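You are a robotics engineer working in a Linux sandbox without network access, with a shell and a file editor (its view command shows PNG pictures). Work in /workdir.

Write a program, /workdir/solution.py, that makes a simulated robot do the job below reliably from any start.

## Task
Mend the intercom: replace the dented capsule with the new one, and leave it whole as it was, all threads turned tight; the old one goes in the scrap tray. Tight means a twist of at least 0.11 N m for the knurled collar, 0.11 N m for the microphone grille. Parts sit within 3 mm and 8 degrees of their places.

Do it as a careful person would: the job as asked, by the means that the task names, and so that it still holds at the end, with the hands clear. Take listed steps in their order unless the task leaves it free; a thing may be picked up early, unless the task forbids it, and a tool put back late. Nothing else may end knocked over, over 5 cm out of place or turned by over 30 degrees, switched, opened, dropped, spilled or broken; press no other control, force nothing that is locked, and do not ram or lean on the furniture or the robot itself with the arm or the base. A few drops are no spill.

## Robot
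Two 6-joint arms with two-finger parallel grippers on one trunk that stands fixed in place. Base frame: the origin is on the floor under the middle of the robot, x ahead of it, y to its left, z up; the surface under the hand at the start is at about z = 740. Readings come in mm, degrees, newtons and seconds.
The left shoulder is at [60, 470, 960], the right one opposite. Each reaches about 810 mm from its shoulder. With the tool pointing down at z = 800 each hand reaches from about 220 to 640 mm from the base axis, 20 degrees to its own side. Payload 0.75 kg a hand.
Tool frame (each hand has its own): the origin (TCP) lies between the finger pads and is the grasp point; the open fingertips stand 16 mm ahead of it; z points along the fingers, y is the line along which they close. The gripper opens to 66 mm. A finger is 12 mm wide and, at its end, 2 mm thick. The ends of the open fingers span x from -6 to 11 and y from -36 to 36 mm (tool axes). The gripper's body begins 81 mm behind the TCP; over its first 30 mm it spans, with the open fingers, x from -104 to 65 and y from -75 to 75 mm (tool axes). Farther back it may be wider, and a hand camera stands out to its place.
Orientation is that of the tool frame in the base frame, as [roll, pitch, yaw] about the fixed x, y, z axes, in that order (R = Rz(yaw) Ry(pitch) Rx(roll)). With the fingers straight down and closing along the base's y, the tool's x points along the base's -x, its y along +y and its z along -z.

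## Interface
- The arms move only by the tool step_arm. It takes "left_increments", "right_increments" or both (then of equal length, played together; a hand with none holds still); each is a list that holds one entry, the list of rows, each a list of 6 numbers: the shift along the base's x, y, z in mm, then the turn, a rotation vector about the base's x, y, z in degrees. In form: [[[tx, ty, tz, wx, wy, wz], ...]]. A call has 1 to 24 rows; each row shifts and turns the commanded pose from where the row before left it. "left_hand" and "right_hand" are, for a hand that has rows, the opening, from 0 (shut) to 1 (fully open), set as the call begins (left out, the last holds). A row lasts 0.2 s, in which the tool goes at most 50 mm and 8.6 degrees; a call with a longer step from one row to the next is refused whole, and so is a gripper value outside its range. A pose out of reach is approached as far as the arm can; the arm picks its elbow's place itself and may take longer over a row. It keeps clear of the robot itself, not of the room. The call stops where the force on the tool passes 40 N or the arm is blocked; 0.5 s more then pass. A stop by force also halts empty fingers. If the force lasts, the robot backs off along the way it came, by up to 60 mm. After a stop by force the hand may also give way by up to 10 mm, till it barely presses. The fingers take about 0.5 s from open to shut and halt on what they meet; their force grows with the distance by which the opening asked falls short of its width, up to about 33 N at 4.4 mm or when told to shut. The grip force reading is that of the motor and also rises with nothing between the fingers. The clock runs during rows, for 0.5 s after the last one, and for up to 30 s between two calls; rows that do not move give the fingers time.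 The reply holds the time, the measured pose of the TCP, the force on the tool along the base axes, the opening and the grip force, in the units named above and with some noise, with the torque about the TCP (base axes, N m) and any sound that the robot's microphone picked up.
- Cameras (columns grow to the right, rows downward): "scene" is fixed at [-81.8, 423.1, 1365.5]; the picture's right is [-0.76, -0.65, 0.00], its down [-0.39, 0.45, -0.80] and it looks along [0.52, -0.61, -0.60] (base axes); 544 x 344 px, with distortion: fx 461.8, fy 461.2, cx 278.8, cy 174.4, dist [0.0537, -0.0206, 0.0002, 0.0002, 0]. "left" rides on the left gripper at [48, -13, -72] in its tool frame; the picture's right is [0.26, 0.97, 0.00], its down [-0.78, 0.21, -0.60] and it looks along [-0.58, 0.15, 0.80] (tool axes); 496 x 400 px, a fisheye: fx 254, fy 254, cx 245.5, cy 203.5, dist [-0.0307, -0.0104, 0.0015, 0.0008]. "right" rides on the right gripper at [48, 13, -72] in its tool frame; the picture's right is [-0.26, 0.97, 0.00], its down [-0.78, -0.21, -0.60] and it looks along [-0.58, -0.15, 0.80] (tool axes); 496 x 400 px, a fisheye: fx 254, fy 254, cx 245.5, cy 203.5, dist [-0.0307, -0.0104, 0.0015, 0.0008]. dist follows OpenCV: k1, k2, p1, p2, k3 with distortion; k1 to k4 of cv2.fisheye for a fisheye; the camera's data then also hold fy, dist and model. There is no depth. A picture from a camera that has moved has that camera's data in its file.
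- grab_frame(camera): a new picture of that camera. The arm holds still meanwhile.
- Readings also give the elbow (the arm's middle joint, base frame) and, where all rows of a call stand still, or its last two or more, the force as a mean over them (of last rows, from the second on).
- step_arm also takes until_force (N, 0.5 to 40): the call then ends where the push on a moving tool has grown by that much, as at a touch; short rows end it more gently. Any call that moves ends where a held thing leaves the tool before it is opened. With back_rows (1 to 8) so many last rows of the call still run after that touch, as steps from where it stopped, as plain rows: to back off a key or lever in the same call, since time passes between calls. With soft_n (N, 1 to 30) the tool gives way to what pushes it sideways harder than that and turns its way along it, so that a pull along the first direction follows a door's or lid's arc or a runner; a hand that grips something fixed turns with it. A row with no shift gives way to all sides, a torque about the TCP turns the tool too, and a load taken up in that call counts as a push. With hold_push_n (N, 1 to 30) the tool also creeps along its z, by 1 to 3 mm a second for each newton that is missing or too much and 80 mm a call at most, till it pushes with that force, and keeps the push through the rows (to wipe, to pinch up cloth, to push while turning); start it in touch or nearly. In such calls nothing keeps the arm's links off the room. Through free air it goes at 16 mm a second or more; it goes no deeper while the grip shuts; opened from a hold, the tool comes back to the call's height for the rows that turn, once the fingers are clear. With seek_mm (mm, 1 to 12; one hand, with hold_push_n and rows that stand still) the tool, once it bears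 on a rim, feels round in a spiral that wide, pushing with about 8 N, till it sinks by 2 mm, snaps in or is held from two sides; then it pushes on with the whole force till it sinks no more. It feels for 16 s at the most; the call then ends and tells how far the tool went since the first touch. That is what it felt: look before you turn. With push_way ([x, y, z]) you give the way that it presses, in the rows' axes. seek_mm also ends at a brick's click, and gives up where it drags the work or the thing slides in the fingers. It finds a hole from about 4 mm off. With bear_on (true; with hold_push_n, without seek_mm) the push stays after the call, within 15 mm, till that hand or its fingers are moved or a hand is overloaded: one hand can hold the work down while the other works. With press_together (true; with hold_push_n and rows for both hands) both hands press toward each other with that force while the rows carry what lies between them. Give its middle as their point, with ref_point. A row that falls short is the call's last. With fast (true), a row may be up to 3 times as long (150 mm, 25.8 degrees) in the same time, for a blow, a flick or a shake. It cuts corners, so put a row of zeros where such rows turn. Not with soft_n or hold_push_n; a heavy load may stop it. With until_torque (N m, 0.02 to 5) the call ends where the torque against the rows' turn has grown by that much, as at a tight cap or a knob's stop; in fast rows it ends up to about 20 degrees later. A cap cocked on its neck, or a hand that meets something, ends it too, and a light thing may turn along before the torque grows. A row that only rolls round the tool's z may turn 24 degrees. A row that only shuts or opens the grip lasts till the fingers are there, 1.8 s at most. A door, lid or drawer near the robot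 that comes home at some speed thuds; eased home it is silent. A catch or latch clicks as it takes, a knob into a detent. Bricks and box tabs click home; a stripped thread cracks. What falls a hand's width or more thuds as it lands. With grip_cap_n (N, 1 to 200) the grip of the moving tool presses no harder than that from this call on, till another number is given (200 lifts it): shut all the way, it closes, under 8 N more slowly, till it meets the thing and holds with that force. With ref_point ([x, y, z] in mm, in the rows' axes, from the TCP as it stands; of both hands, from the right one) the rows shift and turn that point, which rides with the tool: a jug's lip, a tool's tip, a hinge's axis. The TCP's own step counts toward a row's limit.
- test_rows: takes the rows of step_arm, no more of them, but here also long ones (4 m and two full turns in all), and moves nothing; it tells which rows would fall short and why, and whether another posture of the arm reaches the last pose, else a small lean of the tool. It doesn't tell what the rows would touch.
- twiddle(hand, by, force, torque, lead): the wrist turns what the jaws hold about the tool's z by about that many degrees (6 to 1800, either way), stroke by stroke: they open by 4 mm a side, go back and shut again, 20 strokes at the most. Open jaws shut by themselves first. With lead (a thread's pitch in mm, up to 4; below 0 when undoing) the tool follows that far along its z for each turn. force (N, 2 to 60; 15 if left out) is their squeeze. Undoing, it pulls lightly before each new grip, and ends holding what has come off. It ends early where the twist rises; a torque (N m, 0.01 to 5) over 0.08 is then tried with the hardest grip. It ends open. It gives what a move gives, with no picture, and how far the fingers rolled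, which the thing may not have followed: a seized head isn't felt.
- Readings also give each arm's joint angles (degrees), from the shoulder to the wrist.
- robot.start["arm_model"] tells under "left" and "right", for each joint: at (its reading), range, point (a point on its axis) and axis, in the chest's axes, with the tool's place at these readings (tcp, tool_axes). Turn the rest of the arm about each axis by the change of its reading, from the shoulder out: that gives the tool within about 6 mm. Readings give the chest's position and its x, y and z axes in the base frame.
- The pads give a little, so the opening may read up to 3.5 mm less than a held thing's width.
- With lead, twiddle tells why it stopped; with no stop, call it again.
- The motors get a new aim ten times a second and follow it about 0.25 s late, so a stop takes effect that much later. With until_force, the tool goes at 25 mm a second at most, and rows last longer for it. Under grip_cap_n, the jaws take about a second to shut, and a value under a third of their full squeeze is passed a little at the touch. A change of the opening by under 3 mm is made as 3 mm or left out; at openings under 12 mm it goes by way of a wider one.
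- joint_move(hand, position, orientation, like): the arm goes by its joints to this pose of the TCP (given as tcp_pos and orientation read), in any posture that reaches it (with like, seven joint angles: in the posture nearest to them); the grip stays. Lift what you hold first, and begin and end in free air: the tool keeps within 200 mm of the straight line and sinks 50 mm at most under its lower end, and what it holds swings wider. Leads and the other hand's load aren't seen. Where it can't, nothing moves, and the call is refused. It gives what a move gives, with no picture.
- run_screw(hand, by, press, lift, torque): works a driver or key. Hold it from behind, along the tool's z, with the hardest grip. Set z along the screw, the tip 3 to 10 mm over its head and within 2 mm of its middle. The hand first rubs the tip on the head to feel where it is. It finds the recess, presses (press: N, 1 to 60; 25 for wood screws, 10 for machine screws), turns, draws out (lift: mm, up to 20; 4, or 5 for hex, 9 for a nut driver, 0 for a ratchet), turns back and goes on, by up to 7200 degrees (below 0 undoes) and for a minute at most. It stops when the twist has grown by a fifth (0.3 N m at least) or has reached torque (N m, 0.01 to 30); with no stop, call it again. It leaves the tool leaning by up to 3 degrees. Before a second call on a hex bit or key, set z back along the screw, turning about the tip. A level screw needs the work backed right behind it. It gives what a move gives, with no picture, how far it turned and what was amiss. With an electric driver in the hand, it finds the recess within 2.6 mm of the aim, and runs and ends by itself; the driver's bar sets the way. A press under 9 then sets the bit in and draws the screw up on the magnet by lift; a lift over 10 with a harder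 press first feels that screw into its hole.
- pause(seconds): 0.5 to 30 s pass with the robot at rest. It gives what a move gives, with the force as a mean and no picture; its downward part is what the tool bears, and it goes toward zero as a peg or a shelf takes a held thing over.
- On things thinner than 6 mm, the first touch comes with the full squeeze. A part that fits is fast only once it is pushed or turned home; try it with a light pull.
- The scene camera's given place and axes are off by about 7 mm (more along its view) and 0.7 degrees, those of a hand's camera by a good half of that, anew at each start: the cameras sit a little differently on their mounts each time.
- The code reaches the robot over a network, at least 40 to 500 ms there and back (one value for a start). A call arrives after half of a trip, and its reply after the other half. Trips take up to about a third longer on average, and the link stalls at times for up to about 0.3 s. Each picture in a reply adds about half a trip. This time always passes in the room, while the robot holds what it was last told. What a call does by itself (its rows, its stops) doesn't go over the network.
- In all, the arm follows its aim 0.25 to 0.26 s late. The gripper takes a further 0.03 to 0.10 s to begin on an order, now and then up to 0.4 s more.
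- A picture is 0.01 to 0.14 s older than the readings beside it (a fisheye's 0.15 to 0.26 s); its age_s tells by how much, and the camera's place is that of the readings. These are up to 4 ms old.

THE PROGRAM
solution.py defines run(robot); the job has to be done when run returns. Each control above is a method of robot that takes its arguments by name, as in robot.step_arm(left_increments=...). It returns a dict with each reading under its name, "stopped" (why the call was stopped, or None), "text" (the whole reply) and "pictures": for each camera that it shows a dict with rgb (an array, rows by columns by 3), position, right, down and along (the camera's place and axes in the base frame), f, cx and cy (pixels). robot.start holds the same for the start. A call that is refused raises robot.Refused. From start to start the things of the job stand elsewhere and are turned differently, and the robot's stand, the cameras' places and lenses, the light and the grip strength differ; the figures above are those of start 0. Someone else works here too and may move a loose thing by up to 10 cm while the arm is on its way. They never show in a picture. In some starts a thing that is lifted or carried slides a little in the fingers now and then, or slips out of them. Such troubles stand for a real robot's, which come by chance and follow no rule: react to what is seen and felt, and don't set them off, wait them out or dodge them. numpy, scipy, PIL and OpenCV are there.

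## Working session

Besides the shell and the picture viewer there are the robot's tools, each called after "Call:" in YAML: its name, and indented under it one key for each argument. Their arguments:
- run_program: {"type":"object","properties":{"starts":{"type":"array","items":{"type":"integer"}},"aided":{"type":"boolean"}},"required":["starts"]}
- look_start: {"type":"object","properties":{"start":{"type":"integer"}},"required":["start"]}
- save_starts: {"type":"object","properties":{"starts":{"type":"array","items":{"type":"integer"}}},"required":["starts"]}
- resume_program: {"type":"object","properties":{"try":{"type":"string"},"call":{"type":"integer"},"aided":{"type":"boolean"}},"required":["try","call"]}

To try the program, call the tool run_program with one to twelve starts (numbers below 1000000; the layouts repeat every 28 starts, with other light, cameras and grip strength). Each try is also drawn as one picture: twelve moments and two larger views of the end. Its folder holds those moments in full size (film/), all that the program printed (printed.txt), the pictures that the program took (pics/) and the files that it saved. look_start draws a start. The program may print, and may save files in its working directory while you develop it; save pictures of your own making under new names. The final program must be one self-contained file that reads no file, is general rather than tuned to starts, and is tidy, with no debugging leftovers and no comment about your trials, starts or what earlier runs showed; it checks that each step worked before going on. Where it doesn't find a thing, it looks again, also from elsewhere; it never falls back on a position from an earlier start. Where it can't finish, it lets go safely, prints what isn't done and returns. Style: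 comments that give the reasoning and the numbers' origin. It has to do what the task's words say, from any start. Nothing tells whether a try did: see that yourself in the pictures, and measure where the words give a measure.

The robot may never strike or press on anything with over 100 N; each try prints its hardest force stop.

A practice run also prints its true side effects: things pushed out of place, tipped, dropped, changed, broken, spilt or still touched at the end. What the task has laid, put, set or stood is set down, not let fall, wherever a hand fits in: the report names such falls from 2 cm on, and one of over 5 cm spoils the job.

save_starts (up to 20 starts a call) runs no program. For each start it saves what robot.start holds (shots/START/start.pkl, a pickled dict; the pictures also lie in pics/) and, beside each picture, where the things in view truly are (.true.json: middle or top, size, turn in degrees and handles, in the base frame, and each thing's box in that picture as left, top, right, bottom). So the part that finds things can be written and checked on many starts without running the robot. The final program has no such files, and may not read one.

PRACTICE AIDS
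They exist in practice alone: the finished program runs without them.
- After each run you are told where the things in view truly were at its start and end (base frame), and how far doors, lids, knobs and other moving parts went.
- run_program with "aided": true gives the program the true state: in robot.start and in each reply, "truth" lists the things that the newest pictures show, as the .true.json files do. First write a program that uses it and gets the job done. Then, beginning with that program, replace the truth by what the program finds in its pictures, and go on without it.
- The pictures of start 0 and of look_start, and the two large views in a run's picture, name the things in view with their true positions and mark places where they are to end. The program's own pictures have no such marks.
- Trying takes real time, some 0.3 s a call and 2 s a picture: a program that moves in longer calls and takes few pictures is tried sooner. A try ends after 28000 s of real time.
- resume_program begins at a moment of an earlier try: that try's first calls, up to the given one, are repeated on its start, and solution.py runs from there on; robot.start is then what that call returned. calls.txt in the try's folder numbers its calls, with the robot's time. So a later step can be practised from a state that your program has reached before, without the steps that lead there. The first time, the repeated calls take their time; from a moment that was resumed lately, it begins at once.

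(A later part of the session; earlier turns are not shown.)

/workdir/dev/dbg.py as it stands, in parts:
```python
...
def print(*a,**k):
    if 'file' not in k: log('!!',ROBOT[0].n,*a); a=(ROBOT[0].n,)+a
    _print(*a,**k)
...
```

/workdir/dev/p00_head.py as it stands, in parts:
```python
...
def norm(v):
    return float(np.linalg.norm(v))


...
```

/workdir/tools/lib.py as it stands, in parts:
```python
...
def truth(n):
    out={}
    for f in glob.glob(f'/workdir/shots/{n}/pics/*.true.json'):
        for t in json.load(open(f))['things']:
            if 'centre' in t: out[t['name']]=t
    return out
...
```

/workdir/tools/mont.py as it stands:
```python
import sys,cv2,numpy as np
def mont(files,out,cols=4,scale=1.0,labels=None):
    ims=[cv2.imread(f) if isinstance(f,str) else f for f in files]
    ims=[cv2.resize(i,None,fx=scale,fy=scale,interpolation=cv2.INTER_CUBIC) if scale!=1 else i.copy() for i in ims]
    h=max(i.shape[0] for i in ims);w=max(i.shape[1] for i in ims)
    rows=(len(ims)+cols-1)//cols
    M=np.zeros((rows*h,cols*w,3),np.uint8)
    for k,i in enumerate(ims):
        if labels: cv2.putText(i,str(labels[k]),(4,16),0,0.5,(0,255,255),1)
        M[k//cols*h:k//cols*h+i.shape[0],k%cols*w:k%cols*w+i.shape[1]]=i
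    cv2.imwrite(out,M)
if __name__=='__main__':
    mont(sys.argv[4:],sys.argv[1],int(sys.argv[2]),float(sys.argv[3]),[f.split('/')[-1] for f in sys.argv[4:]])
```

```bash
cd /workdir; cat dev/p60_job.py
```

```text
# ---------------------------------------------------------------- the job

TABLE = 740.        # the table's height as the task gives it; the microphone's foot then tells it better
WORK = 562.         # the farthest from the shoulder at which an upright tool can rise over the microphone
NECK = 50.          # the height at which the stand itself is taken
TRIES = 8           # of each step
TIGHT = 0.21        # N m over the running twist: 0.11 is asked, and the wrist's friction varies by 0.06


class Job(Hand):
    """The steps of the repair."""

    def __init__(self, robot):
        super().__init__(robot)
        self.views = self.home = None       # the survey's pictures; the microphone's own place and turn
        self.turned = {}                    # degrees by which each threaded part has been screwed on

    def survey(self):
        """Finds the microphone, measures the arm against it, and maps the table."""
        arm, robot = self.arm, self.arm.robot
        arm.mount.calibrate([(robot.start['pictures']['right'], OPEN)])
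        left = Arm(robot, 'left')
        left.sync()
        left.go([260, 420, 1070], DOWN)     # out of the way, above everything
        arm.sync()
        arm.grip(OPEN)
        views, found, stack = [], [], BARE + [(GRILLE, GRILLE.seat)]
        # From 270 mm up, the first three pictures cover the table; the others are for a second try.
        for count, place in enumerate(((370, -400), (370, -170), (310, 10), (430, -250), (280, -250), (250, 0))):
            arm.go([*place, TABLE + 270], DOWN)
            views.append(arm.look())
            found += [body for body in find_mic(views[-1], stack, TABLE) if body.match > 0.7]
            if found and count >= 2:
                break
        else:
            raise Trouble('the microphone is nowhere to be seen')
        self.foot = max(found, key=lambda body: body.match).foot
        self.look_down(self.foot, 200)
        arm.measure_slack()
        self.measure_lean()
        self.map_table(views)
        self.home = self.foot, self.button()

    def measure_lean(self):
        """The microphone stands upright, so what lean it seems to have is the tool's."""
        arm = self.arm
        for height, radius in ((200, 30), (160, 8), (150, 3)):
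            view = self.look_down(self.foot, height)
            seen = self.see(view, self.mic(), radius, 3.)
            fix, p = swing(seen.axis, UP), view.tool[1]
            arm.tilt = turn(UP * arm.bearing(p)).T @ turn_of(fix @ arm.lean(p))
            self.foot = p + fix @ (seen.foot - p)

    def map_table(self, views):
        """Places the survey pictures anew, now that the lean is known, and finds the flat things."""
        arm, errors, weights = self.arm, [], []
        views = [arm.placed(view) for view in views]
        # The bearing at which they show the microphone tells how far the tool is turned about the vertical.
        for view in views:
            seen, p = search(view, self.mic(), 25, tilt=1), view.tool[1]
            if seen.match > 0.6:
                errors.append(wrap(heading(self.foot - p) - heading(view.on_plane(view.project(seen.foot), self.foot) - p)))
                weights.append(norm(flat(self.foot - p)) ** 2)
        arm.tilt = turn_of(turn(UP * np.dot(errors, weights) / (sum(weights) + 60 ** 2)) @ turn(arm.tilt))
        self.views = [arm.placed(view) for view in views]
        self.table = Table(self.views, self.foot)
        self.tray = find_slab(self.views, 'red', (120, 90), self.table.z + 12)[1:]

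    def button(self):
        """The bearing of the stand's button, which tells how the stand is turned."""
        for yaw in (0, 120, -120):
            view = self.look_down(self.foot, 160, yaw)
            bearing = button_bearing(view, self.see_mic(view, 15).foot)
            if bearing is not None:
                return bearing
        raise Trouble('the button of the microphone is not to be seen')

    def find_new(self):
        """The new capsule is on its green board or beside it. It gets righted before anything is opened."""
        if NEW not in self.loose and not self.held:
            self.locate(NEW, find_slab(self.views, 'green', (80, 80), self.table.z + 8)[1])
        self.stand_up(NEW)

    # ------------------------------------------------------------ at the microphone

    def close_on_mic(self, height, x, R, backs):
        return self.close_in(self.mic(), height, x, R, lambda view, _, radius: self.see_mic(view, radius), backs)

    def drag(self, goal, degrees=0.):
        """Slides and turns the closed microphone, held by its neck: that is too low to tip it, and loosens nothing."""
        arm = self.arm
        far = max(self.foot, goal, key=lambda p: norm(p - arm.shoulder))
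        poses = [(lean, pose(arm.bearing(far), -lean)) for lean in range(0, 41, 5)]
        _, _, R = self.choose([(lean, far + NECK * UP - PAD * R[:, 2], R) for lean, R in poses], OPEN, STAND)
        arm.grip(OPEN)
        self.close_on_mic(NECK + 0., 3, R, (110, 70, 35, 0))
        arm.grip(0, 6)
        arm.grip(0)
        arm.go(arm.p + flat(goal - self.foot), turn(UP * np.clip(degrees, -90, 90)) @ arm.R, pace=3, spin=4, learn=0.)
        self.foot = flat(goal) + UP * self.foot[2]
        arm.relax()
        arm.grip(OPEN)
        arm.go(arm.p - 100 * arm.R[:, 2], pace=8)
        self.see_mic(self.look_down(self.foot, 170), 20)

    def draw_near(self):
        """Brings a microphone that stands too far out within reach; it is put back in the end."""
        for _ in range(3):
            out = flat(self.foot - self.arm.shoulder)
            if norm(out) < WORK:
                return
            self.drag(self.foot - unit(out) * (norm(out) - WORK + 12))
        raise Trouble('the microphone stays out of reach')

    def put_back(self):
        for _ in range(4):
            turned = wrap(self.home[1] - self.button())
            if norm(flat(self.home[0] - self.foot)) < 15 and abs(turned) < 12:
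                return
            self.drag(self.home[0], turned)
        raise Trouble('the microphone does not stay where it stood')

    def grasp(self, part, roll=0., near=False, up=0.):
        """Takes hold of a part on the stand, up mm over its seat, with the last joint at this angle."""
        arm = self.arm
        arm.grip(part.opening)
        if near:
            arm.roll(roll - arm.q[5])
        mic = self.close_on_mic(part.seat + up + part.grip, part.x, pose(arm.bearing(self.foot) - roll),
                                (0,) if near else (max(50, part.height - part.grip + 30), 12, 0))
        stack = [(OLD, 0), (RING, RING.seat - OLD.seat)] if part is OLD else part
        self.shut(part, Body(stack, mic.at(part.seat + up)))

    def lift_off(self):
        """Lifts the held part clear if it is free.

        Friction in the joints hides the microphone's weight, so the picture has to tell whether
        the hand has risen from the stand or taken it along.
        """
        arm, start, foot, on = self.arm, self.arm.p, self.foot, self.on
        arm.go(start + 11 * UP, pace=2, learn=0.)
        for degrees in (-12, 12):       # a twist frees what only binds by friction
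            arm.rock(degrees * UP, arm.aim[0] + arm.aim[1] @ self.held.foot)
        self.check_grip()
        self.on = [part for part in on if part not in dict(self.held.stack)]
        view = arm.look()
        others = [self.held.moved(*view.tool)]
        seen = max((search(view, self.mic().moved(np.eye(3), share * (arm.p - start)), 3, tilt=2, others=others)
                    for share in (0, 0.5, 1)), key=lambda body: body.support)
        self.note = arm.p[2] - start[2], seen.foot[2] - foot[2], seen.support
        if (arm.p - start)[2] - (seen.foot - foot)[2] < 3.5:
            self.on = on
            arm.go(start, pace=2, learn=0.)
            return False
        arm.go(flat(start) + UP * (foot[2] + self.mic().height + 12 + self.held.foot[2]), pace=5)
        view = arm.look()
        self.check_held(view)
        self.see_mic(view, 4)
        return True

    def unscrew(self, part):
        """Turns it off in strokes. The threads have two turns, so a lift is tried from the third stroke on."""
        arm = self.arm
        for stroke in range(8):
            self.grasp(part, ROLL, stroke > 0)
            if stroke == 0:
                # The stand alone holds only about 0.2 N m on the mat; pressing on it adds to that.
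                start = arm.p, arm.R_read
                for load in (10, 18, 26):
                    arm.push(-load, start)
                    arm.roll(-60)
                    if self.twist(4) > -0.14:
                        break
                arm.push(0, start)
            arm.roll(-ROLL - arm.q[5])
            if stroke >= 2 and self.lift_off():
                return
            self.let_go(0)
        raise Trouble(f'the {part.name} does not come off')

    def pull(self):
        """Works the old capsule loose by rocking it under a pull. A pull alone would lift the whole microphone."""
        arm = self.arm
        self.grasp(OLD)
        start = arm.p, arm.R_read
        for force, size in ((4, 2), (4, 3), (7, 3), (7, 4), (7, 5)):
            arm.push(force, start)
            axis, pivot, now = arm.R[:, 0], arm.aim[0] - 26 * UP, 0
            for goal in (size, -size) * 3:
                if 'pop' not in arm.heard:
                    arm.rock(axis * (goal - now), pivot)
                    now = goal
            arm.rock(axis * -now, pivot)
            if 'pop' in arm.heard:
                break
        if not self.lift_off():
            raise Trouble('the dented capsule does not come out')

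    def take_off(self, part):
        """The ring comes off on the old capsule, where it keeps its shape and is easy to take again."""
        if part in self.on:
            if part is OLD:
                self.pull()
            elif part is FILTER:
                self.grasp(part)
                if not self.lift_off():
                    raise Trouble('the pop filter does not come off')
            else:
                self.unscrew(part)
        if self.held:
            self.set_down()

    def lower_on(self, part):
        """Centres the held part over the stand by sight and lowers it; tells if it got down to its place."""
        arm, top = self.arm, self.mic().height

        def over(height):
            return self.foot + UP * height - R @ self.held.foot

        for gap in (25, 10, 3, 3):
            R = pose(arm.bearing(self.foot), -self.held_lean())
            if gap > 20:
                self.travel(over(top + gap), R)
            else:
                arm.settle(over(top + gap), R, 1.2 if gap > 5 else 0.5, self.held.foot)
            view = arm.look()
            self.check_held(view)
            self.see_mic(view, 22 if gap > 20 else 3)
        # The tool strays by 2 mm or more on a long way down, so it is centred again just over the close fit.
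        if part.entry < top - 2 and self.work_down(over(part.entry + 3), R):
            arm.settle(over(part.entry + 3), R, 0.5, self.held.foot)
        # Heights at a touch are good to about 1 mm.
        return self.work_down(over(part.seat + part.thread + 1.8), R, 4.3 if part.shut else 8)

    def work_down(self, p, R, beyond=0.):
        """Lowers the held part to a place, and on till it touches, by so many mm at most; tells if it got there.

        Where it catches on a rim, it is stirred under a light push, each time in a wider circle.
        """
        arm = self.arm
        for radius in (0.5, 2.5, 4, None):
            touched = arm.feel(p - UP * beyond, R, 2.)
            self.note = 'short', arm.p[2] - p[2] + 1.8
            if touched and radius and arm.p[2] > p[2]:
                arm.push(-5, (p, arm.lean(p).T @ R))
                arm.stir(radius)
                self.note = 'stirred', arm.p[2] - p[2] + 1.8
            self.check_grip()
            if not touched or arm.p[2] < p[2]:
                return True
        return False

    def press_home(self):
        """Presses harder step by step till the capsule snaps in. The robot itself stops at 40 N."""
        arm, start = self.arm, (self.arm.p, self.arm.R_read)
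        for force in range(10, 43, 4):
            if arm.push(-force, start) or 'snap' in arm.heard:
                break
        arm.relax()
        # Without the sound, a light pull has to tell.
        return 'snap' in arm.heard or not self.lift_off()

    def put_on(self, part):
        """Sets a part on the stand and looks whether it sits in its place."""
        arm = self.arm
        if part not in self.on:
            if part is RING and not self.held and RING not in self.loose:
                self.stand_up(OLD)
                self.pick(RING, OLD)
            else:
                self.fetch(part)
            for _ in range(4):
                if self.lower_on(part):
                    break
                arm.go(flat(arm.p) + UP * (self.foot[2] + self.mic().height + 12 + self.held.foot[2]), pace=5, learn=0.)
            else:
                raise Trouble(f'the {part.name} does not go on')
            self.on.append(part)
        elif part is NEW:
            self.grasp(part)
        if part is NEW and not self.press_home():
            raise Trouble('the new capsule does not snap in')
        for _ in range(3):
            if self.held:
                self.let_go()
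            up = self.seat_gap(part)
            if up < part.thread + 2.5:
                return
            self.grasp(part, up=up)
            arm.feel(arm.p - UP * (up + 3), arm.R)
        raise Trouble(f'the {part.name} does not sit in its place')

    def seat_gap(self, part):
        view = self.look_down(self.foot, self.mic().height + 30)
        self.see_mic(view, 6)
        up = self.sitting(view, part)
        if up is None:
            self.on.remove(part)
            self.loose[part] = self.on_table(Body(part, self.foot))
            raise Lost(part)
        return up

    def twist(self, count):
        """The torque against tightening, as a mean: one reading has a noise of 0.025 N m."""
        readings = [self.arm.torque[2]]
        for _ in range(count - 1):
            self.arm.send([self.arm.aim])
            readings.append(self.arm.torque[2])
        return float(np.mean(readings))

    def tighten(self, part):
        """Screws it down in steps, reading the twist after each.

        Once it is seated, the twist rises over 20 to 40 degrees, and then the thread is at its end.
        """
        arm, running, firm = self.arm, [], 0
        for stroke in range(7):
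            self.grasp(part, -ROLL, stroke > 0)
            arm.push(-14)       # keeps the stand from turning along below 0.4 N m
            step = 15.
            while arm.q[5] < ROLL:
                arm.roll(step)
                self.turned[part] += step
                self.check_grip()
                base = np.clip(np.median(running or [0.05]), 0, 0.08)
                twist = self.twist(1)
                if twist > base + 0.08:
                    twist = self.twist(6)
                else:
                    running.append(twist)
                # If the stand slides after all, the twist stays level; 0.16 N m is then enough.
                firm = firm + step if twist > base + 0.16 else 0
                if twist > base + TIGHT or firm > 35:
                    self.let_go()
                    return
                step = float(np.clip((base + TIGHT - twist) / 0.012, 4, 15))
            self.let_go(0)
        raise Trouble(f'the {part.name} does not get tight')

    def screw_on(self, part):
        """A thread that gets tight in under half of its two turns has gone on cocked."""
        if part not in self.on or part not in self.turned:
            self.turned[part] = 0.
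        self.put_on(part)
        self.tighten(part)
        if self.turned[part] < 360:
            self.take_off(part)
            raise Trouble(f'the {part.name} went on cocked')

    # ------------------------------------------------------------ the scrap tray

    def over_tray(self):
        """A pose that sets the held capsule on the tray's floor, 4 mm thick. The hand leans out to reach."""
        (middle, yaw), options = self.tray, []
        for offset in ((x, y, -8) for x in (-20, 0, 20) for y in (-10, 0, 10)):
            for lean in range(0, -56, -5):
                for off in (-30, -15, 0, 15, 30):
                    R = pose(self.arm.bearing(middle) + off, lean)
                    hanging = self.held.moved(R, 0 * UP)
                    p = middle + turn(UP * yaw) @ offset - flat(hanging.middle) - UP * hanging.lowest()
                    options.append((1.5 * norm(offset[:2]) - lean + abs(off) / 5, p, R))
        return self.choose(options, OLD.opening)[1:]

    def see_tray(self, view):
        share, *tray = find_slab([view], 'red', (120, 90), self.table.z + 12)
        self.note = 'tray', share, tray[0] - self.tray[0]
        if share > 0.4:     # it scores about 0.9 in plain view, the button or a drawing under 0.2
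            self.tray = tray
        return share > 0.4

    def in_tray(self, point):
        return bool((np.abs((point - self.tray[0]) @ turn(UP * self.tray[1]))[:2] < (55, 40)).all())

    def scrap(self):
        if not any(self.see_tray(self.look_down(self.tray[0] + [x, y, 0], 220))
                   for x, y in ((0, 0), (0, -120), (0, 120), (-120, 0))):
            raise Trouble('the scrap tray is nowhere to be seen')
        if not self.held:
            if self.in_tray(self.loose[OLD].middle):
                return
            self.pick(OLD)
        # A leaning tool is read differently, so the tray is measured once more from that pose.
        p, R = self.over_tray()
        self.travel(p - 70 * R[:, 2] + 30 * UP, R)
        if not self.see_tray(self.arm.look()):
            raise Trouble('the scrap tray is not where it was')
        self.lower_at(*self.over_tray(), 16)
        self.loose[OLD] = self.let_go(60)
        found = find(self.arm.look(), OLD, self.table.z + 4, self.in_tray)
        self.note = 'scrapped', *[x for b in found[:1] for x in (b.middle, b.match)]
        if not found or found[0].match < MATCH:
            raise Trouble('the dented capsule is not to be seen in the tray')

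    # ------------------------------------------------------------ the whole

    def steps(self):
        return ([('survey the table', self.survey), ('find the new capsule', self.find_new),
                 ('bring the microphone within reach', self.draw_near)]
                + [(f'take off the {part.name}', partial(self.take_off, part)) for part in (GRILLE, FILTER, COLLAR, OLD)]
                + [(f'put on the {part.name}', partial(self.screw_on if part.thread else self.put_on, part))
                   for part in (NEW, RING, COLLAR, FILTER, GRILLE)]
                + [('scrap the dented capsule', self.scrap), ('leave the microphone in its place', self.put_back)])

    def clear(self):
        """Lets go of what is fast on the stand, and lifts the hand over everything."""
        arm = self.arm
        arm.relax()
        if self.held and self.held.stack[0][0] in self.on:
            self.let_go(0)
        elif self.held and self.slipped():
            self.forget()
        if not self.held and arm.width < 30:
            arm.grip(45)
        arm.go(flat(arm.p) + UP * max(arm.p[2], self.safe_height()), pace=6, learn=0.)

    def find_again(self):
        """Finds the microphone; if someone has moved it, its new place is the one to leave it in."""
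        for offset in ((0, 0), (0, -110), (0, 110), (-110, 0), (110, 0)):
            view = self.look_down(self.foot + [*offset, 0], 210)
            found = [body for body in find_mic(view, self.mic().stack, self.table.z) if body.match > 0.6]
            if found:
                foot, self.foot = self.foot, max(found, key=lambda body: body.match).foot
                if norm(self.foot - foot) > 20:
                    self.home = self.foot, self.button()
                return
        raise Trouble('the microphone is nowhere to be seen')

    def take_stock(self):
        """After a mishap, looks where everything is."""
        self.clear()
        self.find_again()
        if self.held:
            return
        view = self.look_down(self.foot, 140)
        self.see_mic(view, 15)
        for part, body in list(self.loose.items()):
            if any(part in layer for layer in STACKING[len(self.on):][:1]) and self.sitting(view, part) is not None:
                self.on += [shape for shape, _ in self.loose.pop(part).stack]
                continue
            try:
                self.loose[part] = self.see(self.look_down(body.middle, 120), body, 20, 3.)
            except Lost:
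                self.locate(part, body.middle)

    def attempt(self, step):
        """Each step starts from whatever state it finds, so it can be tried again after a mishap."""
        for self.tries in range(TRIES):
            try:
                if self.tries and self.table:
                    self.take_stock()
                return step()
            except (Trouble, self.arm.robot.Refused) as trouble:
                if self.tries == TRIES - 1:
                    raise
                print(f'Trying again, since {trouble}.')

    def withdraw(self):
        """Sets down what is still held, and leaves the hand over everything."""
        self.clear()
        if self.held:
            self.set_down()
            self.clear()


def run(robot):
    job = Job(robot)
    steps = job.steps()
    try:
        while steps:
            job.attempt(steps[0][1])
            del steps[0]
        print('The intercom is mended.')
    except (Trouble, robot.Refused) as trouble:
        print(f'Giving up, since {trouble}. Not done: {"; ".join(name for name, _ in steps)}.')
    try:
        if job.table:
            job.attempt(job.withdraw)
    except (Trouble, robot.Refused) as trouble:
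        print(f'The hand could not be withdrawn, since {trouble}.')
```

```bash
cd /workdir; cat dev/dbg.py dev/go.py tools/mk.py tools/lg.sh tools/sm.py tools/ed.py tools/lib.py tools/cr.py; ls tools
```

```text
import pickle, sys, traceback, io
np.set_printoptions(precision=1,suppress=True,linewidth=200)
LOG=open('log.txt','w')
def log(*a): print(*a,file=LOG,flush=True)
SHAPES={k:v for k,v in globals().items() if isinstance(v,Shape)}
class Spy:
    def __init__(s,r): s.r=r; s.start=r.start; s.Refused=r.Refused; s.truth=r.start.get('truth'); s.n=0; s.t=0; s.T={}
    def __getattr__(s,k):
        f=getattr(s.r,k)
        def g(**a):
            o=f(**a); s.n+=1; s.t=o.get('time',s.t)
            if k=='grab_frame':
                s.truth=o.get('truth',s.truth); s.T.update({t['name']:t for t in s.truth or [] if 'centre' in t})
            ex=[l for l in o.get('text','').split('\n') if not l.startswith(('left_','right_','chest','time','stops so far')) and 'joints allow' not in l]
            if ex and k!='test_rows' and (k!='grab_frame' or any('heard' in l for l in ex)): log('   >>',s.n,k,' | '.join(ex)[:200])
            return o
        return g
class P(pickle.Pickler):
    def persistent_id(s,o):
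        if isinstance(o,Spy): return 'robot'
        if isinstance(o,Shape): return [k for k,v in SHAPES.items() if v is o][0]
        if isinstance(o,type) and o.__name__ in('View','Body','Table','Arm','Mount','Job'): return o.__name__
class U(pickle.Unpickler):
    def persistent_load(s,k): return s.robot if k=='robot' else globals()[k]
def tr(robot,*names):
    return ' '.join(f"[{t['name'][:7]} {' '.join(str(int(c)) for c in t['centre'])} y{t.get('yaw') or 0:.0f} t{t.get('tilt')}]" for t in robot.truth or [] if 'centre' in t and any(n in t['name'] for n in names))
def wrapm(cls,name,after):
    f=getattr(cls,name)
    def g(s,*a,**k):
        r=f(s,*a,**k); after(s,r,*a,**k); return r
    setattr(cls,name,g)
def _look(a,v):
    d={k:x for k,x in v.__dict__.items() if k not in('smooth','tint','maps')}; d['rgb']=d['rgb'].astype('uint8'); d.update(truth=a.robot.truth,width=a.width,q=a.q,mount=(a.mount.R,a.mount.t),grey=a.mount.grey,tilt=a.tilt)
    pickle.dump(d,open(f'{a.robot.n}.view','wb'))
wrapm(Arm,'look',_look)
def nm(b): return '+'.join(getattr(s,'name','mic')[:6] for s,_ in (b.stack[:1] if b.stack[0][0] is STAND else b.stack))
def tl(b): return turn_of(swing(UP,b.axis))[:2]
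_see=Hand.see
def see(s,view,body,radius,tilt=.5):
    global MATCH
    m,MATCH=MATCH,-1
    try: r=_see(s,view,body,radius,tilt)
    finally: MATCH=m
    log(f'  {s.arm.robot.n} see',nm(body),r.foot,'d',r.at(r.height-10)-body.at(r.height-10),'tilt',tl(r),f'{r.support:.2f} {r.match:.2f}')
    if r.match<MATCH: raise Lost(body.stack[0][0])
    return r
Hand.see=see
wrapm(Hand,'check_held',lambda s,r,v:log(f'  {s.arm.robot.n} held',nm(s.held),s.held.foot,f'{s.held_lean():.1f} w',s.arm.width,' '.join(f'<{b.foot-s.note[2].foot} {np.degrees(np.arctan2(-b.axis[0],-b.axis[2])):.0f} {b.support:.2f} {b.match:.2f}>' for b in s.note[:2]),tr(s.arm.robot,s.held.stack[0][0].name)))
wrapm(Hand,'shut',lambda s,r,*a:log(f'  {s.arm.robot.n} shut',nm(s.held),s.held.foot,'w',s.arm.width,'p',s.arm.p,'q',s.arm.q[3:]))
wrapm(Hand,'choose',lambda s,r,*a,**k:log(f'  choose {r[0]:.0f}',r[1],f'yaw {heading(r[2][:,1])-90:.0f} lean {np.degrees(np.arcsin(r[2][2,0])):.0f}'))
wrapm(Hand,'locate',lambda s,r,p,*a:log(f'  {s.arm.robot.n} located',p.name,s.loose[p].middle,tl(s.loose[p]),f'{s.loose[p].match:.2f}',tr(s.arm.robot,p.name)))
wrapm(Hand,'let_go',lambda s,r,*a:log(f'  {s.arm.robot.n} let go',nm(r),r.foot,tl(r)))
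def _sa(s,k,v):
    if k=='note' and isinstance(v[0],float): log(f'  {s.arm.robot.n} lift',np.array(v[:2]),f'{v[2]:.2f}')
    if k=='note' and isinstance(v[0],str): log(f'  {s.arm.robot.n}',*[np.round(x,2) if not isinstance(x,str) else x for x in v])
    object.__setattr__(s,k,v)
Job.__setattr__=_sa
_feel=Arm.feel
def feel(a,goal,R,step=1.5):
    p0=a.p; f=a.follow; rec=[]
    def fo(path,**k):
        r=f(path,**k); d=a.p-a.chain(path[-1])[0]; rec.append(f'{d[2]:.1f}/{a.force[2]:.0f}'); a.lat=d[:2]; return r
    a.follow=fo
    try: r=_feel(a,goal,R,step)
    finally: del a.follow
    log(f'  {a.robot.n} feel',r,f'{p0[2]:.1f}->{a.p[2]:.1f} of {goal[2]:.1f}',' '.join(rec[-9:]),'lat',a.lat); return r
Arm.feel=feel
wrapm(Arm,'push',lambda a,r,f,*x:f and log(f'  {a.robot.n} push',f,r,a.p,'F',a.force))
wrapm(Job,'lower_on',lambda s,r,p:log(f'  lowered {r} sag',np.round(s.arm.sag-s.arm.usual[0],2).tolist(),np.round(s.arm.slack-s.arm.usual[1],2).tolist()))
TW=[]
wrapm(Job,'twist',lambda s,r,c:TW.append(f'{r*100:.0f}'+('*' if c>1 else '')))
wrapm(Job,'unscrew',lambda s,r,p:(log('  twist',' '.join(TW)),TW.clear()))
wrapm(Job,'tighten',lambda s,r,p:(log('  twist',len(TW),' '.join(TW)),TW.clear()))
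wrapm(Job,'survey',lambda s,r:log('  tilt',s.arm.tilt,'slack',np.round(s.arm.slack,2).tolist(),'foot',s.foot,'tray',s.tray,'home',s.home[1]))
_print=print
def print(*a,**k):
    if 'file' not in k: log('!!',ROBOT[0].n,*a); a=(ROBOT[0].n,)+a
    _print(*a,**k)
ROBOT=[None]
def fill(job):
    a=job.arm; a.__dict__.setdefault('usual',(a.sag,a.slack))
    for k,v in Job(a.robot).__dict__.items(): job.__dict__.setdefault(k,v)
def drive(robot,state=None,until=99):
    robot=ROBOT[0]=Spy(robot); first=0
    if state:
        u=U(open(state,'rb')); u.robot=robot; job,first,robot.n,keep=u.load(); robot.start.update(keep); fill(job)
    else: job=Job(robot)
    for k,(name,step) in list(enumerate(job.steps()))[first:until]:
        job.arm.reply={'text':''}
        P(open(f'step{k}_{robot.n}.pkl','wb')).dump((job,k,robot.n,{'arm_model':robot.start['arm_model']}))
        log(f'== {k} {name} call {robot.n} t {robot.t:.0f}',tr(robot,'intercom mic'))
        try: job.attempt(step) if hasattr(job,'attempt') else step()
        except Exception as e:
            log(traceback.format_exc()[-600:], TW); print('FAILED',k,name,repr(e)); job.arm.look(); return job
    job.arm.look(); log('== end',robot.n,robot.t,tr(robot,'')); print('done',robot.n,round(robot.t)); return job
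def run(robot): drive(robot)
import sys,glob
s=''.join(open(f).read() for f in sorted(glob.glob('/workdir/dev/p[0-9][0-9]_*.py')))
for f in sys.argv[1:]: s+='\n'+open('/workdir/dev/'+f+'.py').read()
compile(s,'s','exec'); open('/workdir/solution.py','w').write(s)
#!/bin/bash
# lg.sh RUN START [from-step] [to-step]
awk -v a=${3:-0} -v b=${4:-99} '/^== /{k=$2} (k>=a&&k<=b)||k=="end"' /workdir/runs/$1_start$2/log.txt | sed -E 's/\[ +/[/g; s/ +\]/]/g; s/  +/ /g; s/\. /.0 /g' | cut -c1-${W:-170}
import sys,glob,re,os,pickle,numpy as np
for d in sorted(glob.glob(f'/workdir/runs/{sys.argv[1]}_start*'),key=lambda d:int(d.split('start')[1])):
    L=open(d+'/log.txt').read(); n=int(d.split('start')[1]); out=[]
    def T(line):
        return {m[0].strip():(np.array([float(x) for x in m[1:4]]),float(m[4]),m[5]) for m in re.findall(r'\[(.{7}) (-?\d+) (-?\d+) (-?\d+) y(-?\d+) t(\w+)\]',line)}
    heads=[l for l in L.split('\n') if l.startswith('== ')]; e=T(heads[-1]) if 'end' in heads[-1] else {}
    if 'dented' in e and 'scrap t' in e:
        a=np.radians(e['scrap t'][1]); v=e['dented'][0]-e['scrap t'][0]; out.append(f"tray {v[0]*np.cos(a)+v[1]*np.sin(a):.0f},{-v[0]*np.sin(a)+v[1]*np.cos(a):.0f} z{e['dented'][0][2]:.0f}")
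    out.append('lift '+' '.join(f'{float(a)-float(b):.0f}' for a,b in re.findall(r'lift \[ *(\S+) +(\S+?) *\]',L)))
    sh=[' '.join(('~' if k[1]=='t' else '')+f'{float(v):.0f}' for k,v in re.findall(r'(short|stirred) (-?[\d.]+)\n',b+'\n')) for b in L.split('\n== ')]; out.append('short '+'|'.join(s for s in sh if s))
    out.append('sit '+' '.join(f"{m[0][0]}{float(m[1]):.0f}/{m[2][1:]}" for m in re.findall(r'sit (\w+)[\w ]* \[.* (\S+?) *\] \S+ (\S+)',L)))
    out.append('tw '+' '.join(f"{m[0]}:{m[1].split()[-1]}" for m in re.findall(r'twist (\d+) (.*)',L)))
    out.append('snap '+' '.join(re.findall(r'heard: snap\n.*push -(\d+)',L)))
    print(n,'; '.join(out))
    for l in L.split('\n'):
        if (l.startswith('!!') and ' done ' not in l) or ('>>' in l and not re.search('heard: (pop|snap)$',l)): print('     ',l.strip()[:130])
class Ed:
    def __init__(s,name):
        import glob; s.f=glob.glob(f'/workdir/dev/{name}*.py')[0]; s.s=open(s.f).read()
    def sub(s,a,b):
        assert s.s.count(a)==1,(s.s.count(a),a); s.s=s.s.replace(a,b); s.save(); return s
    def between(s,a,b,new):
        i=s.s.index(a); j=s.s.index(b,i) if b else len(s.s); s.s=s.s[:i]+new+s.s[j:]; s.save(); return s
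    def save(s): open(s.f,'w').write(s.s)
import sys,pickle,glob,json,os; sys.path.insert(0,'/workdir/tools')
from mont import mont
import numpy as np
def source(upto='p99'):
    s=''.join(open(f).read() for f in sorted(glob.glob('/workdir/dev/p[0-9][0-9]_*.py')) if os.path.basename(f)<upto+'z')
    if '@@FINGERS@@' in s: s=s.replace('@@FINGERS@@',str(np.round(pickle.load(open('/workdir/tools/fing.pkl','rb'))[0],2).tolist()))
    return s
exec(compile(source(),'solution','exec'))
np.set_printoptions(precision=2,suppress=True,linewidth=160)
def rpy(o): return Rotation.from_euler('xyz',o,degrees=True).as_matrix()
def ld(f): return pickle.load(open(f if f.endswith('.pkl') else f+'.pkl','rb'))
def mount_of(start,h):
    m=Mount(h); d=ld(f'/workdir/shots/{start}/start'); m.q=m.calibrate([(d['pictures'][h],66.)]); return m
def view_of(f,m,h='right'):
    d=ld(f); return m.view(d['pictures'][h],d[h+'_gripper_width'],rpy(d[h+'_orientation']),np.array(d[h+'_tcp_pos'])),d
def overlay(view,bodies,s=3,half=70,centre=None,gamma=.7,others=(),dots=True):
    bodies=bodies if isinstance(bodies,(list,tuple)) else [bodies]
    im=(255*(view.rgb[:,:,::-1]/255.)**gamma).astype('uint8'); im[view.hidden]=im[view.hidden]*.6+np.array([60,0,0])
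    U=[b.outline(view,[o for o in list(bodies)+list(others) if o is not b],4)[1] for b in bodies]
    A=np.concatenate(U) if U else np.zeros((0,2))
    c=np.round(centre if centre is not None else (A.min(0)+A.max(0))/2 if len(A) else (248,200)).astype(int)
    im=cv2.copyMakeBorder(im,300,300,300,300,0)[c[1]-half+300:c[1]+half+300,c[0]-half+300:c[0]+half+300]
    im=cv2.resize(im,None,fx=s,fy=s,interpolation=cv2.INTER_CUBIC)
    if dots:
      for u,col in zip(U,[(0,255,0),(255,0,255),(255,255,0)]*3):
        for p in u: cv2.circle(im,tuple(np.round(((p-c+half+.5)*s-.5)*8).astype(int)),5,col,-1,cv2.LINE_AA,3)
    return im
def lv(f):
    d=pickle.load(open(f if f.endswith('.view') else f+'.view','rb')); v=View.__new__(View); v.__dict__.update(d)
    v.rgb=v.rgb.astype(np.float32); v.smooth=cv2.GaussianBlur(v.rgb,(0,0),0.6); v.maps={}
    if 'grey' not in d:
        n=int(f.split('_start')[1].split('/')[0])
        if n not in GREY: GREY[n]=mount_of(n,'right').grey
        v.grey=GREY[n]
    log=np.log(v.smooth+6); v.tint=(np.dstack([log[...,0]-log[...,1],log[...,2]-log[...,1],log.mean(2)])-v.grey).astype(np.float32)
    return v
GREY={}
class FakeRobot:
    def __init__(s,n): s.start=ld(f'/workdir/shots/{n}/start')
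def truth(n):
    out={}
    for f in glob.glob(f'/workdir/shots/{n}/pics/*.true.json'):
        for t in json.load(open(f))['things']:
            if 'centre' in t: out[t['name']]=t
    return out
def crops(run,start,tags,half=80,s=2,cols=6,dz=25):
    ims=[]
    for t in tags:
        v=lv(f'/workdir/runs/{run}_start{start}/{t}'); v.hidden[:]=False
        ims.append(overlay(v,[],s,half,centre=v.project(v.tool[1]+v.tool[0][:,2]*dz),gamma=.6))
    mont(ims,'/workdir/pics/m1.png',cols,labels=list(tags))
def state(f,n=None):
    G=globals(); n=int(f.split('_start')[1].split('/')[0]) if n is None else n; rb=FakeRobot(n)
    class U(pickle.Unpickler):
        def persistent_load(s,k): return rb if k=='robot' else G[k]
    job,k,c,keep=U(open(f,'rb')).load(); rb.start.update(keep); return job
def tmap(job,pts=(),name='/workdir/pics/m1.png'):
    T=job.table; im=np.zeros(GRID.shape[:2]+(3,),np.uint8)
    for v in job.views:
        for c in range(3):
            a,sh=from_above(v,v.rgb[...,2-c],T.z); im[...,c]=np.where(sh,np.maximum(a,im[...,c]),im[...,c])
    im=(255*(im/255.)**.6).astype('uint8'); im[T.free]=im[T.free]*.6+[0,70,0]
    lf=T.off_leaflet(GRID+UP*T.z)<0; im[lf]=im[lf]*.6+[0,0,100]
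    for p in pts: i=np.round((p-GRID[0,0])[:2]/CELL).astype(int); im[i[0],i[1]]=(255,255,0)
    return cv2.resize(im[::-1,::-1],None,fx=3,fy=3,interpolation=cv2.INTER_NEAREST)
from lib import *
import sys
a=sys.argv; 
if os.path.exists('/workdir/pics/m1.png'): os.remove('/workdir/pics/m1.png')
crops(a[1],a[2],a[3].split(','),*[int(x) for x in a[4:]])
an1.py
an2.py
an3.py
an4.py
an5.py
an6.py
an7.py
an8.py
cam.py
cr.py
ed.py
fing.pkl
fing.py
fing2.py
fing3.py
kin.py
lg.sh
lib.py
mk.py
mont.py
pr.sh
prof.py
sm.py
t1.py
t10.py
t11.py
t2.py
t3.py
t4.py
t5.py
t6.py
t7.py
t8.py
t9.py
```

```bash
cd /workdir; python3 tools/sm.py 061 | cut -c1-220 | head -70; grep -h -m2 -B1 -A1 'measured one' runs/061_start*/log.txt | cut -c1-260 | head -20
```

```text
12 lift 12 19; short ; sit p0/.23 p-0/.23 p0/.22 p0/.22 p-0/.24 p-0/.22 p-1/.23; tw ; snap 
      >> 201 step_arm stopped in row 1 (right hand): the held thing left the tool; the commanded pose is now the measured one
      !! 226 Trying again, since the arm does not get to its place.
      !! 255 Trying again, since the arm does not get to its place.
      !! 284 Trying again, since the arm does not get to its place.
      !! 312 Trying again, since the arm does not get to its place.
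      !! 340 Trying again, since the arm does not get to its place.
      !! 368 Trying again, since the arm does not get to its place.
      !! 396 Trying again, since the arm does not get to its place.
      !! 424 FAILED 5 take off the knurled collar Trouble('the arm does not get to its place')
13 lift 12 6 12 10 12; short 5 ~2 -0|22 ~17 1|2 13 ~7 0 1 4 ~-0|-2|3 -0; sit n-0/.71 s1/.74 k4/.76 k0/.1 k0/.74 p0/.92 g0/.84; tw 24:24* 56:47* 55:26*; snap 14
      !! 654 Trying again, since the knurled collar went on cocked.
      >> 875 step_arm stopped in row 1 (right hand): the held thing left the tool; the commanded pose is now the measured one
      !! 1326 Trying again, since there is no room for the hand.
      !! 1336 Trying again, since there is no room for the hand.
      !! 1348 Trying again, since there is no room for the hand.
      !! 1357 Trying again, since there is no room for the hand.
      !! 1365 Trying again, since there is no room for the hand.
      !! 1373 Trying again, since there is no room for the hand.
      !! 1381 Trying again, since there is no room for the hand.
      !! 1389 FAILED 12 scrap the dented capsule Trouble('there is no room for the hand')
14 lift 14 5 14 14; short -1|-1|2 0|-2|3 -1; sit n0/.66 s2/.75 k3/.76 p1/.82 g0/.8; tw 53:24* 56:54*; snap 14
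      >> 566 step_arm stopped in row 1 (right hand): the held thing left the tool; the commanded pose is now the measured one
15 lift 15 11 10 13; short -0|21 ~15 -0|2 0; sit n-0/.65 s4/.76 s3/.77 s4/.66 k0/.13 s5/.67 s5/.75 s5/.73 k-0/.12 s5/.72 s4/.67 s4/.67 k0/.11 s5/.67 s1/.65 k3/.72 p-0/.36 k1/.68 p-0/.37 k1/.74 p-1/.34 k1/.74 p-1/.34 k1/.
      >> 508 step_arm stopped in row 1 (right hand): the held thing left the tool; the commanded pose is now the measured one
      >> 527 step_arm stopped in row 1 (right hand): the held thing left the tool; the commanded pose is now the measured one
      !! 532 Trying again, since the shock ring does not sit in its place.
      !! 620 Trying again, since the shock ring does not sit in its place.
      !! 719 Trying again, since the shock ring does not sit in its place.
      !! 857 Trying again, since the arm does not get to its place.
      !! 890 Trying again, since the arm does not get to its place.
      !! 922 Trying again, since the arm does not get to its place.
      !! 954 Trying again, since the arm does not get to its place.
      !! 985 Trying again, since the arm does not get to its place.
      !! 1017 Trying again, since the arm does not get to its place.
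      !! 1050 Trying again, since the arm does not get to its place.
      !! 1084 FAILED 9 put on the knurled collar Trouble('the arm does not get to its place')
17 lift 10 12 9 -0 10; short 5 ~5 5 ~5 5 ~5 5 6 ~6 6 ~6 6 ~6 6 0|22 ~14 0|2 4 ~-0|-1|3 -0; sit k-3/.13 n0/.67 s1/.76 k0/.73 p-0/.93 g0/.85 g0/.87 g0/.85 g0/.85 g0/.87 g0/.87 g0/.84 g0/.85; tw 56:58*; snap 22
      !! 297 Trying again, since the dented capsule does not come out.
      >> 803 step_arm stopped in row 1 (right hand): the held thing left the tool; the commanded pose is now the measured one
      !! 926 Trying again, since the arm does not get to its place.
      !! 951 Trying again, since the arm does not get to its place.
      !! 975 Trying again, since the arm does not get to its place.
      !! 1000 Trying again, since the arm does not get to its place.
      !! 1024 Trying again, since the arm does not get to its place.
      !! 1050 Trying again, since the arm does not get to its place.
      !! 1074 Trying again, since the arm does not get to its place.
      !! 1100 FAILED 11 put on the grille Trouble('the arm does not get to its place')
19 tray -2,6 z759; lift 12 10 10 10; short -0|0|1 0|-1|2 -0; sit n0/.67 s4/.72 s4/.7 s4/.69 k13/.11 s4/.69 s4/.64 s-0/.69 k1/.74 p0/.29 k-0/.74 p0/.34 k1/.7 p0/.93 g0/.87 g0/.86 g0/.87 g0/.85; tw 67:47* 97:30*; snap 18
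      >> 469 step_arm stopped in row 1 (right hand): the held thing left the tool; the commanded pose is now the measured one
      >> 492 step_arm stopped in row 1 (right hand): the held thing left the tool; the commanded pose is now the measured one
      !! 516 Trying again, since the shock ring does not sit in its place.
      >> 575 step_arm stopped in row 1 (right hand): the force on the tool passed its limit at 40 N (the readings are from after the sto
      !! 790 Trying again, since the microphone is not where it was.
      !! 954 Trying again, since the microphone is not where it was.
      >> 1104 step_arm stopped in row 1 (right hand): the held thing left the tool; the commanded pose is now the measured one
      !! 1223 Trying again, since the arm does not get to its place.
      !! 1371 Trying again, since the arm does not get to its place.
      !! 1644 Trying again, since the arm does not get to its place.
      !! 1891 Trying again, since the microphone is not where it was.
22 lift 6 8; short ; sit g7/.22 p-2/.25 p-2/.26 p-2/.24 p-1/.22 p-2/.24 p-3/.24 p-1/.24; tw ; snap 
      >> 96 step_arm heard: thud | stopped in row 23 (right hand): the held thing left the tool; the commanded pose is now the measured 
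      !! 96 Trying again, since the arm was stopped on its way.
      !! 164 Trying again, since the arm does not get to its place.
      !! 195 Trying again, since the arm does not get to its place.
      !! 230 Trying again, since the arm does not get to its place.
      !! 261 Trying again, since the arm does not get to its place.
      !! 289 Trying again, since the arm does not get to its place.
      !! 317 Trying again, since the arm does not get to its place.
      !! 345 Trying again, since the arm does not get to its place.
  199 see mic [343.2 -62.4 741.6] d [-0.   0.  -0.1] tilt [ 0.  -0.1] 0.91 0.76
   >> 201 step_arm stopped in row 1 (right hand): the held thing left the tool; the commanded pose is now the measured one
  202 shut pop fi [ 2.9  0.  22.6] w 31.1 p [344.7 -59.7 852.5] q [ 1.1 70.5  2.4]
--
  874 see pop fi [ 379.9 -350.2  740.7] d [-0.  0. -0.] tilt [ 0.  -0.1] 0.95 0.93
   >> 875 step_arm stopped in row 1 (right hand): the held thing left the tool; the commanded pose is now the measured one
  877 shut pop fi [ 3.8  0.  21.9] w 31.1 p [ 383.3 -349.1  762.7] q [-1.7 35.4 -3.7]
--
  564 see pop fi [ 257.8 -186.3  738.2] d [ 0. -0. -0.] tilt [0.1 0.1] 1.00 0.97
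   >> 566 step_arm stopped in row 1 (right hand): the held thing left the tool; the commanded pose is now the measured one
  567 shut pop fi [ 3.7  0.  22.7] w 31.1 p [ 255.6 -182.   761.3] q [ -5.4  32.8 -55.2]
--
  505 see mic [345.4 -89.1 740.3] d [-0.2 -0.6 -0.3] tilt [-0.   0.4] 0.79 0.76
   >> 508 step_arm stopped in row 1 (right hand): the held thing left the tool; the commanded pose is now the measured one
  508 shut shock  [ 4.9 -0.  17.7] w 20.5 p [349.  -84.9 839.9] q [-3.9 62.3  4.6]
--
  526 see mic [345.1 -88.8 740.1] d [-0.   0.6 -0.1] tilt [-0.   0.3] 0.81 0.77
   >> 527 step_arm stopped in row 1 (right hand): the held thing left the tool; the commanded pose is now the measured one
  529 shut shock  [ 3.5  0.  17.3] w 22.9 p [347.4 -85.1 839.7] q [-4.  62.5  5. ]
--
```

```bash
cd /workdir/tools; cat > t12.py <<'E'
from lib import *
SR,SL=np.array([60,-470.]),np.array([60,470.])
for n in range(28):
    t=truth(n); o=f'{n:2d}'
    for k in ('intercom mic','new','scrap','board','leaf'):
        m=[v for kk,v in t.items() if k in kk]
        if m:
            c=np.array(m[0]['centre'][:2]); o+=f" {k[:4]} {c[0]:4.0f},{c[1]:4.0f}"+(f" R{np.linalg.norm(c-SR):.0f} L{np.linalg.norm(c-SL):.0f}" if k in('intercom mic','new','scrap') else '')
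    print(o)
print(list(t))
E
python3 t12.py
```

```text
 0 inte  346, -49 R509 L593 new  436,-285 R419 L843 scra  438, 122 R702 L514 boar  421,-257 leaf  638, -56
 1 inte  366,-116 R468 L661 new  405,-291 R389 L836 scra  431, 114 R692 L514 boar  411,-267 leaf  675, -35
 2 inte  323,-152 R413 L675 new  387,-310 R364 L846 scra  368,  76 R627 L500 boar  415,-342 leaf  623,-176
 3 inte  353,-125 R453 L663 new  449,-303 R423 L865 scra  433, 108 R688 L520 boar  406,-295 leaf  621,-153
 4 inte  388,-207 R420 L752 new  372,-431 R314 L953 scra  414,   4 R592 L585 boar  402,-359 leaf  621,-125
 5 inte  362, -67 R504 L616 new  533,-323 R495 L923 scra  428, 132 R706 L500 boar  458,-310 leaf  647,-157
 6 inte  334, -69 R486 L605 new  375,-189 R422 L730 scra  371, 122 R669 L467 boar  397,-263 leaf  614, -12
 7 inte  272,-240 R313 L741 new  396,-342 R360 L879 scra  376,  -3 R564 L569 boar  426,-342 leaf  613,-152
 8 inte  270,-243 R309 L743 new  391,-269 R387 L810 scra  380,  96 R650 L492 boar  418,-299 leaf  626, -51
 9 inte  382,-130 R468 L681 new  387,-344 R350 L877 scra  462,  66 R670 L570 boar  460,-360 leaf  661,-214
10 inte  431,-144 R494 L717 new  450,-328 R415 L888 scra  430,  51 R639 L559 boar  447,-300 leaf  661, -96
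11 inte  276,-140 R394 L647 new  381,-263 R382 L800 scra  396, 146 R702 L467 boar  413,-268 leaf  627,-123
12 inte  340, -56 R500 L596 new  334,-243 R356 L764 scra  559,   3 R688 L683 boar  269,-284 leaf  624,-246
13 inte  337, -92 R469 L627 new  520,-207 R530 L818 scra  468, 167 R756 L508 boar  444,-246 leaf  677, -54
14 inte  368,-101 R481 L649 new  444,-293 R423 L854 scra  417,  85 R660 L525 boar  409,-314 leaf  616, -67
15 inte  345, -91 R474 L629 new  384,-234 R401 L775 scra  448, 155 R736 L500 boar  458,-250 leaf  662, -98
16 inte  319,-102 R450 L628 new  493,-324 R457 L904 scra  459,  61 R664 L571 boar  455,-299 leaf  677,-128
17 inte  433,-110 R518 L690 new  504,-258 R492 L853 scra  437,  67 R656 L552 boar  464,-304 leaf  672, -69
18 inte  352,-200 R398 L731 new  415,-330 R382 L875 scra  434,  82 R667 L539 boar  447,-351 leaf  667,-185
19 inte  325,-155 R412 L679 new  483,-286 R461 L866 scra  443,  75 R666 L550 boar  435,-344 leaf  661,-201
20 inte  347,-182 R407 L712 new  351,-396 R300 L914 scra  415,  56 R635 L545 boar  425,-363 leaf  608,-214
21 inte  389,-153 R457 L705 new  440,-327 R406 L883 scra  373, 129 R676 L463 boar  416,-302 leaf  628, -75
22 inte  282, -38 R486 L554 new  357,-207 R397 L739 scra  401, 181 R735 L447 boar  430,-262 leaf  622, -18
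23 inte  460, -42 R586 L650 new  435,-236 R442 L799 scra  472, 158 R751 L517 boar  419,-265 leaf  663, -25
24 inte  325,-116 R442 L643 new  397,-287 R383 L829 scra  389,  59 R623 L526 boar  394,-363 leaf  601,-175
25 inte  382,-225 R405 L766 new  362,-384 R314 L906 scra  365, -41 R526 L595 boar  431,-406 leaf  619,-180
26 inte  347,   4 R554 L547 new  392,-171 R447 L722 scra  375, 229 R767 L397 boar  425,-202 leaf  611, -88
27 inte  360,-211 R396 L744 new  395,-360 R353 L895 scra  380,  17 R583 L555 boar  424,-362 leaf  629, -87
['intercom microphone', 'new capsule', 'microphone grille', 'scrap tray', 'capsule board', 'intercom leaflet']
```

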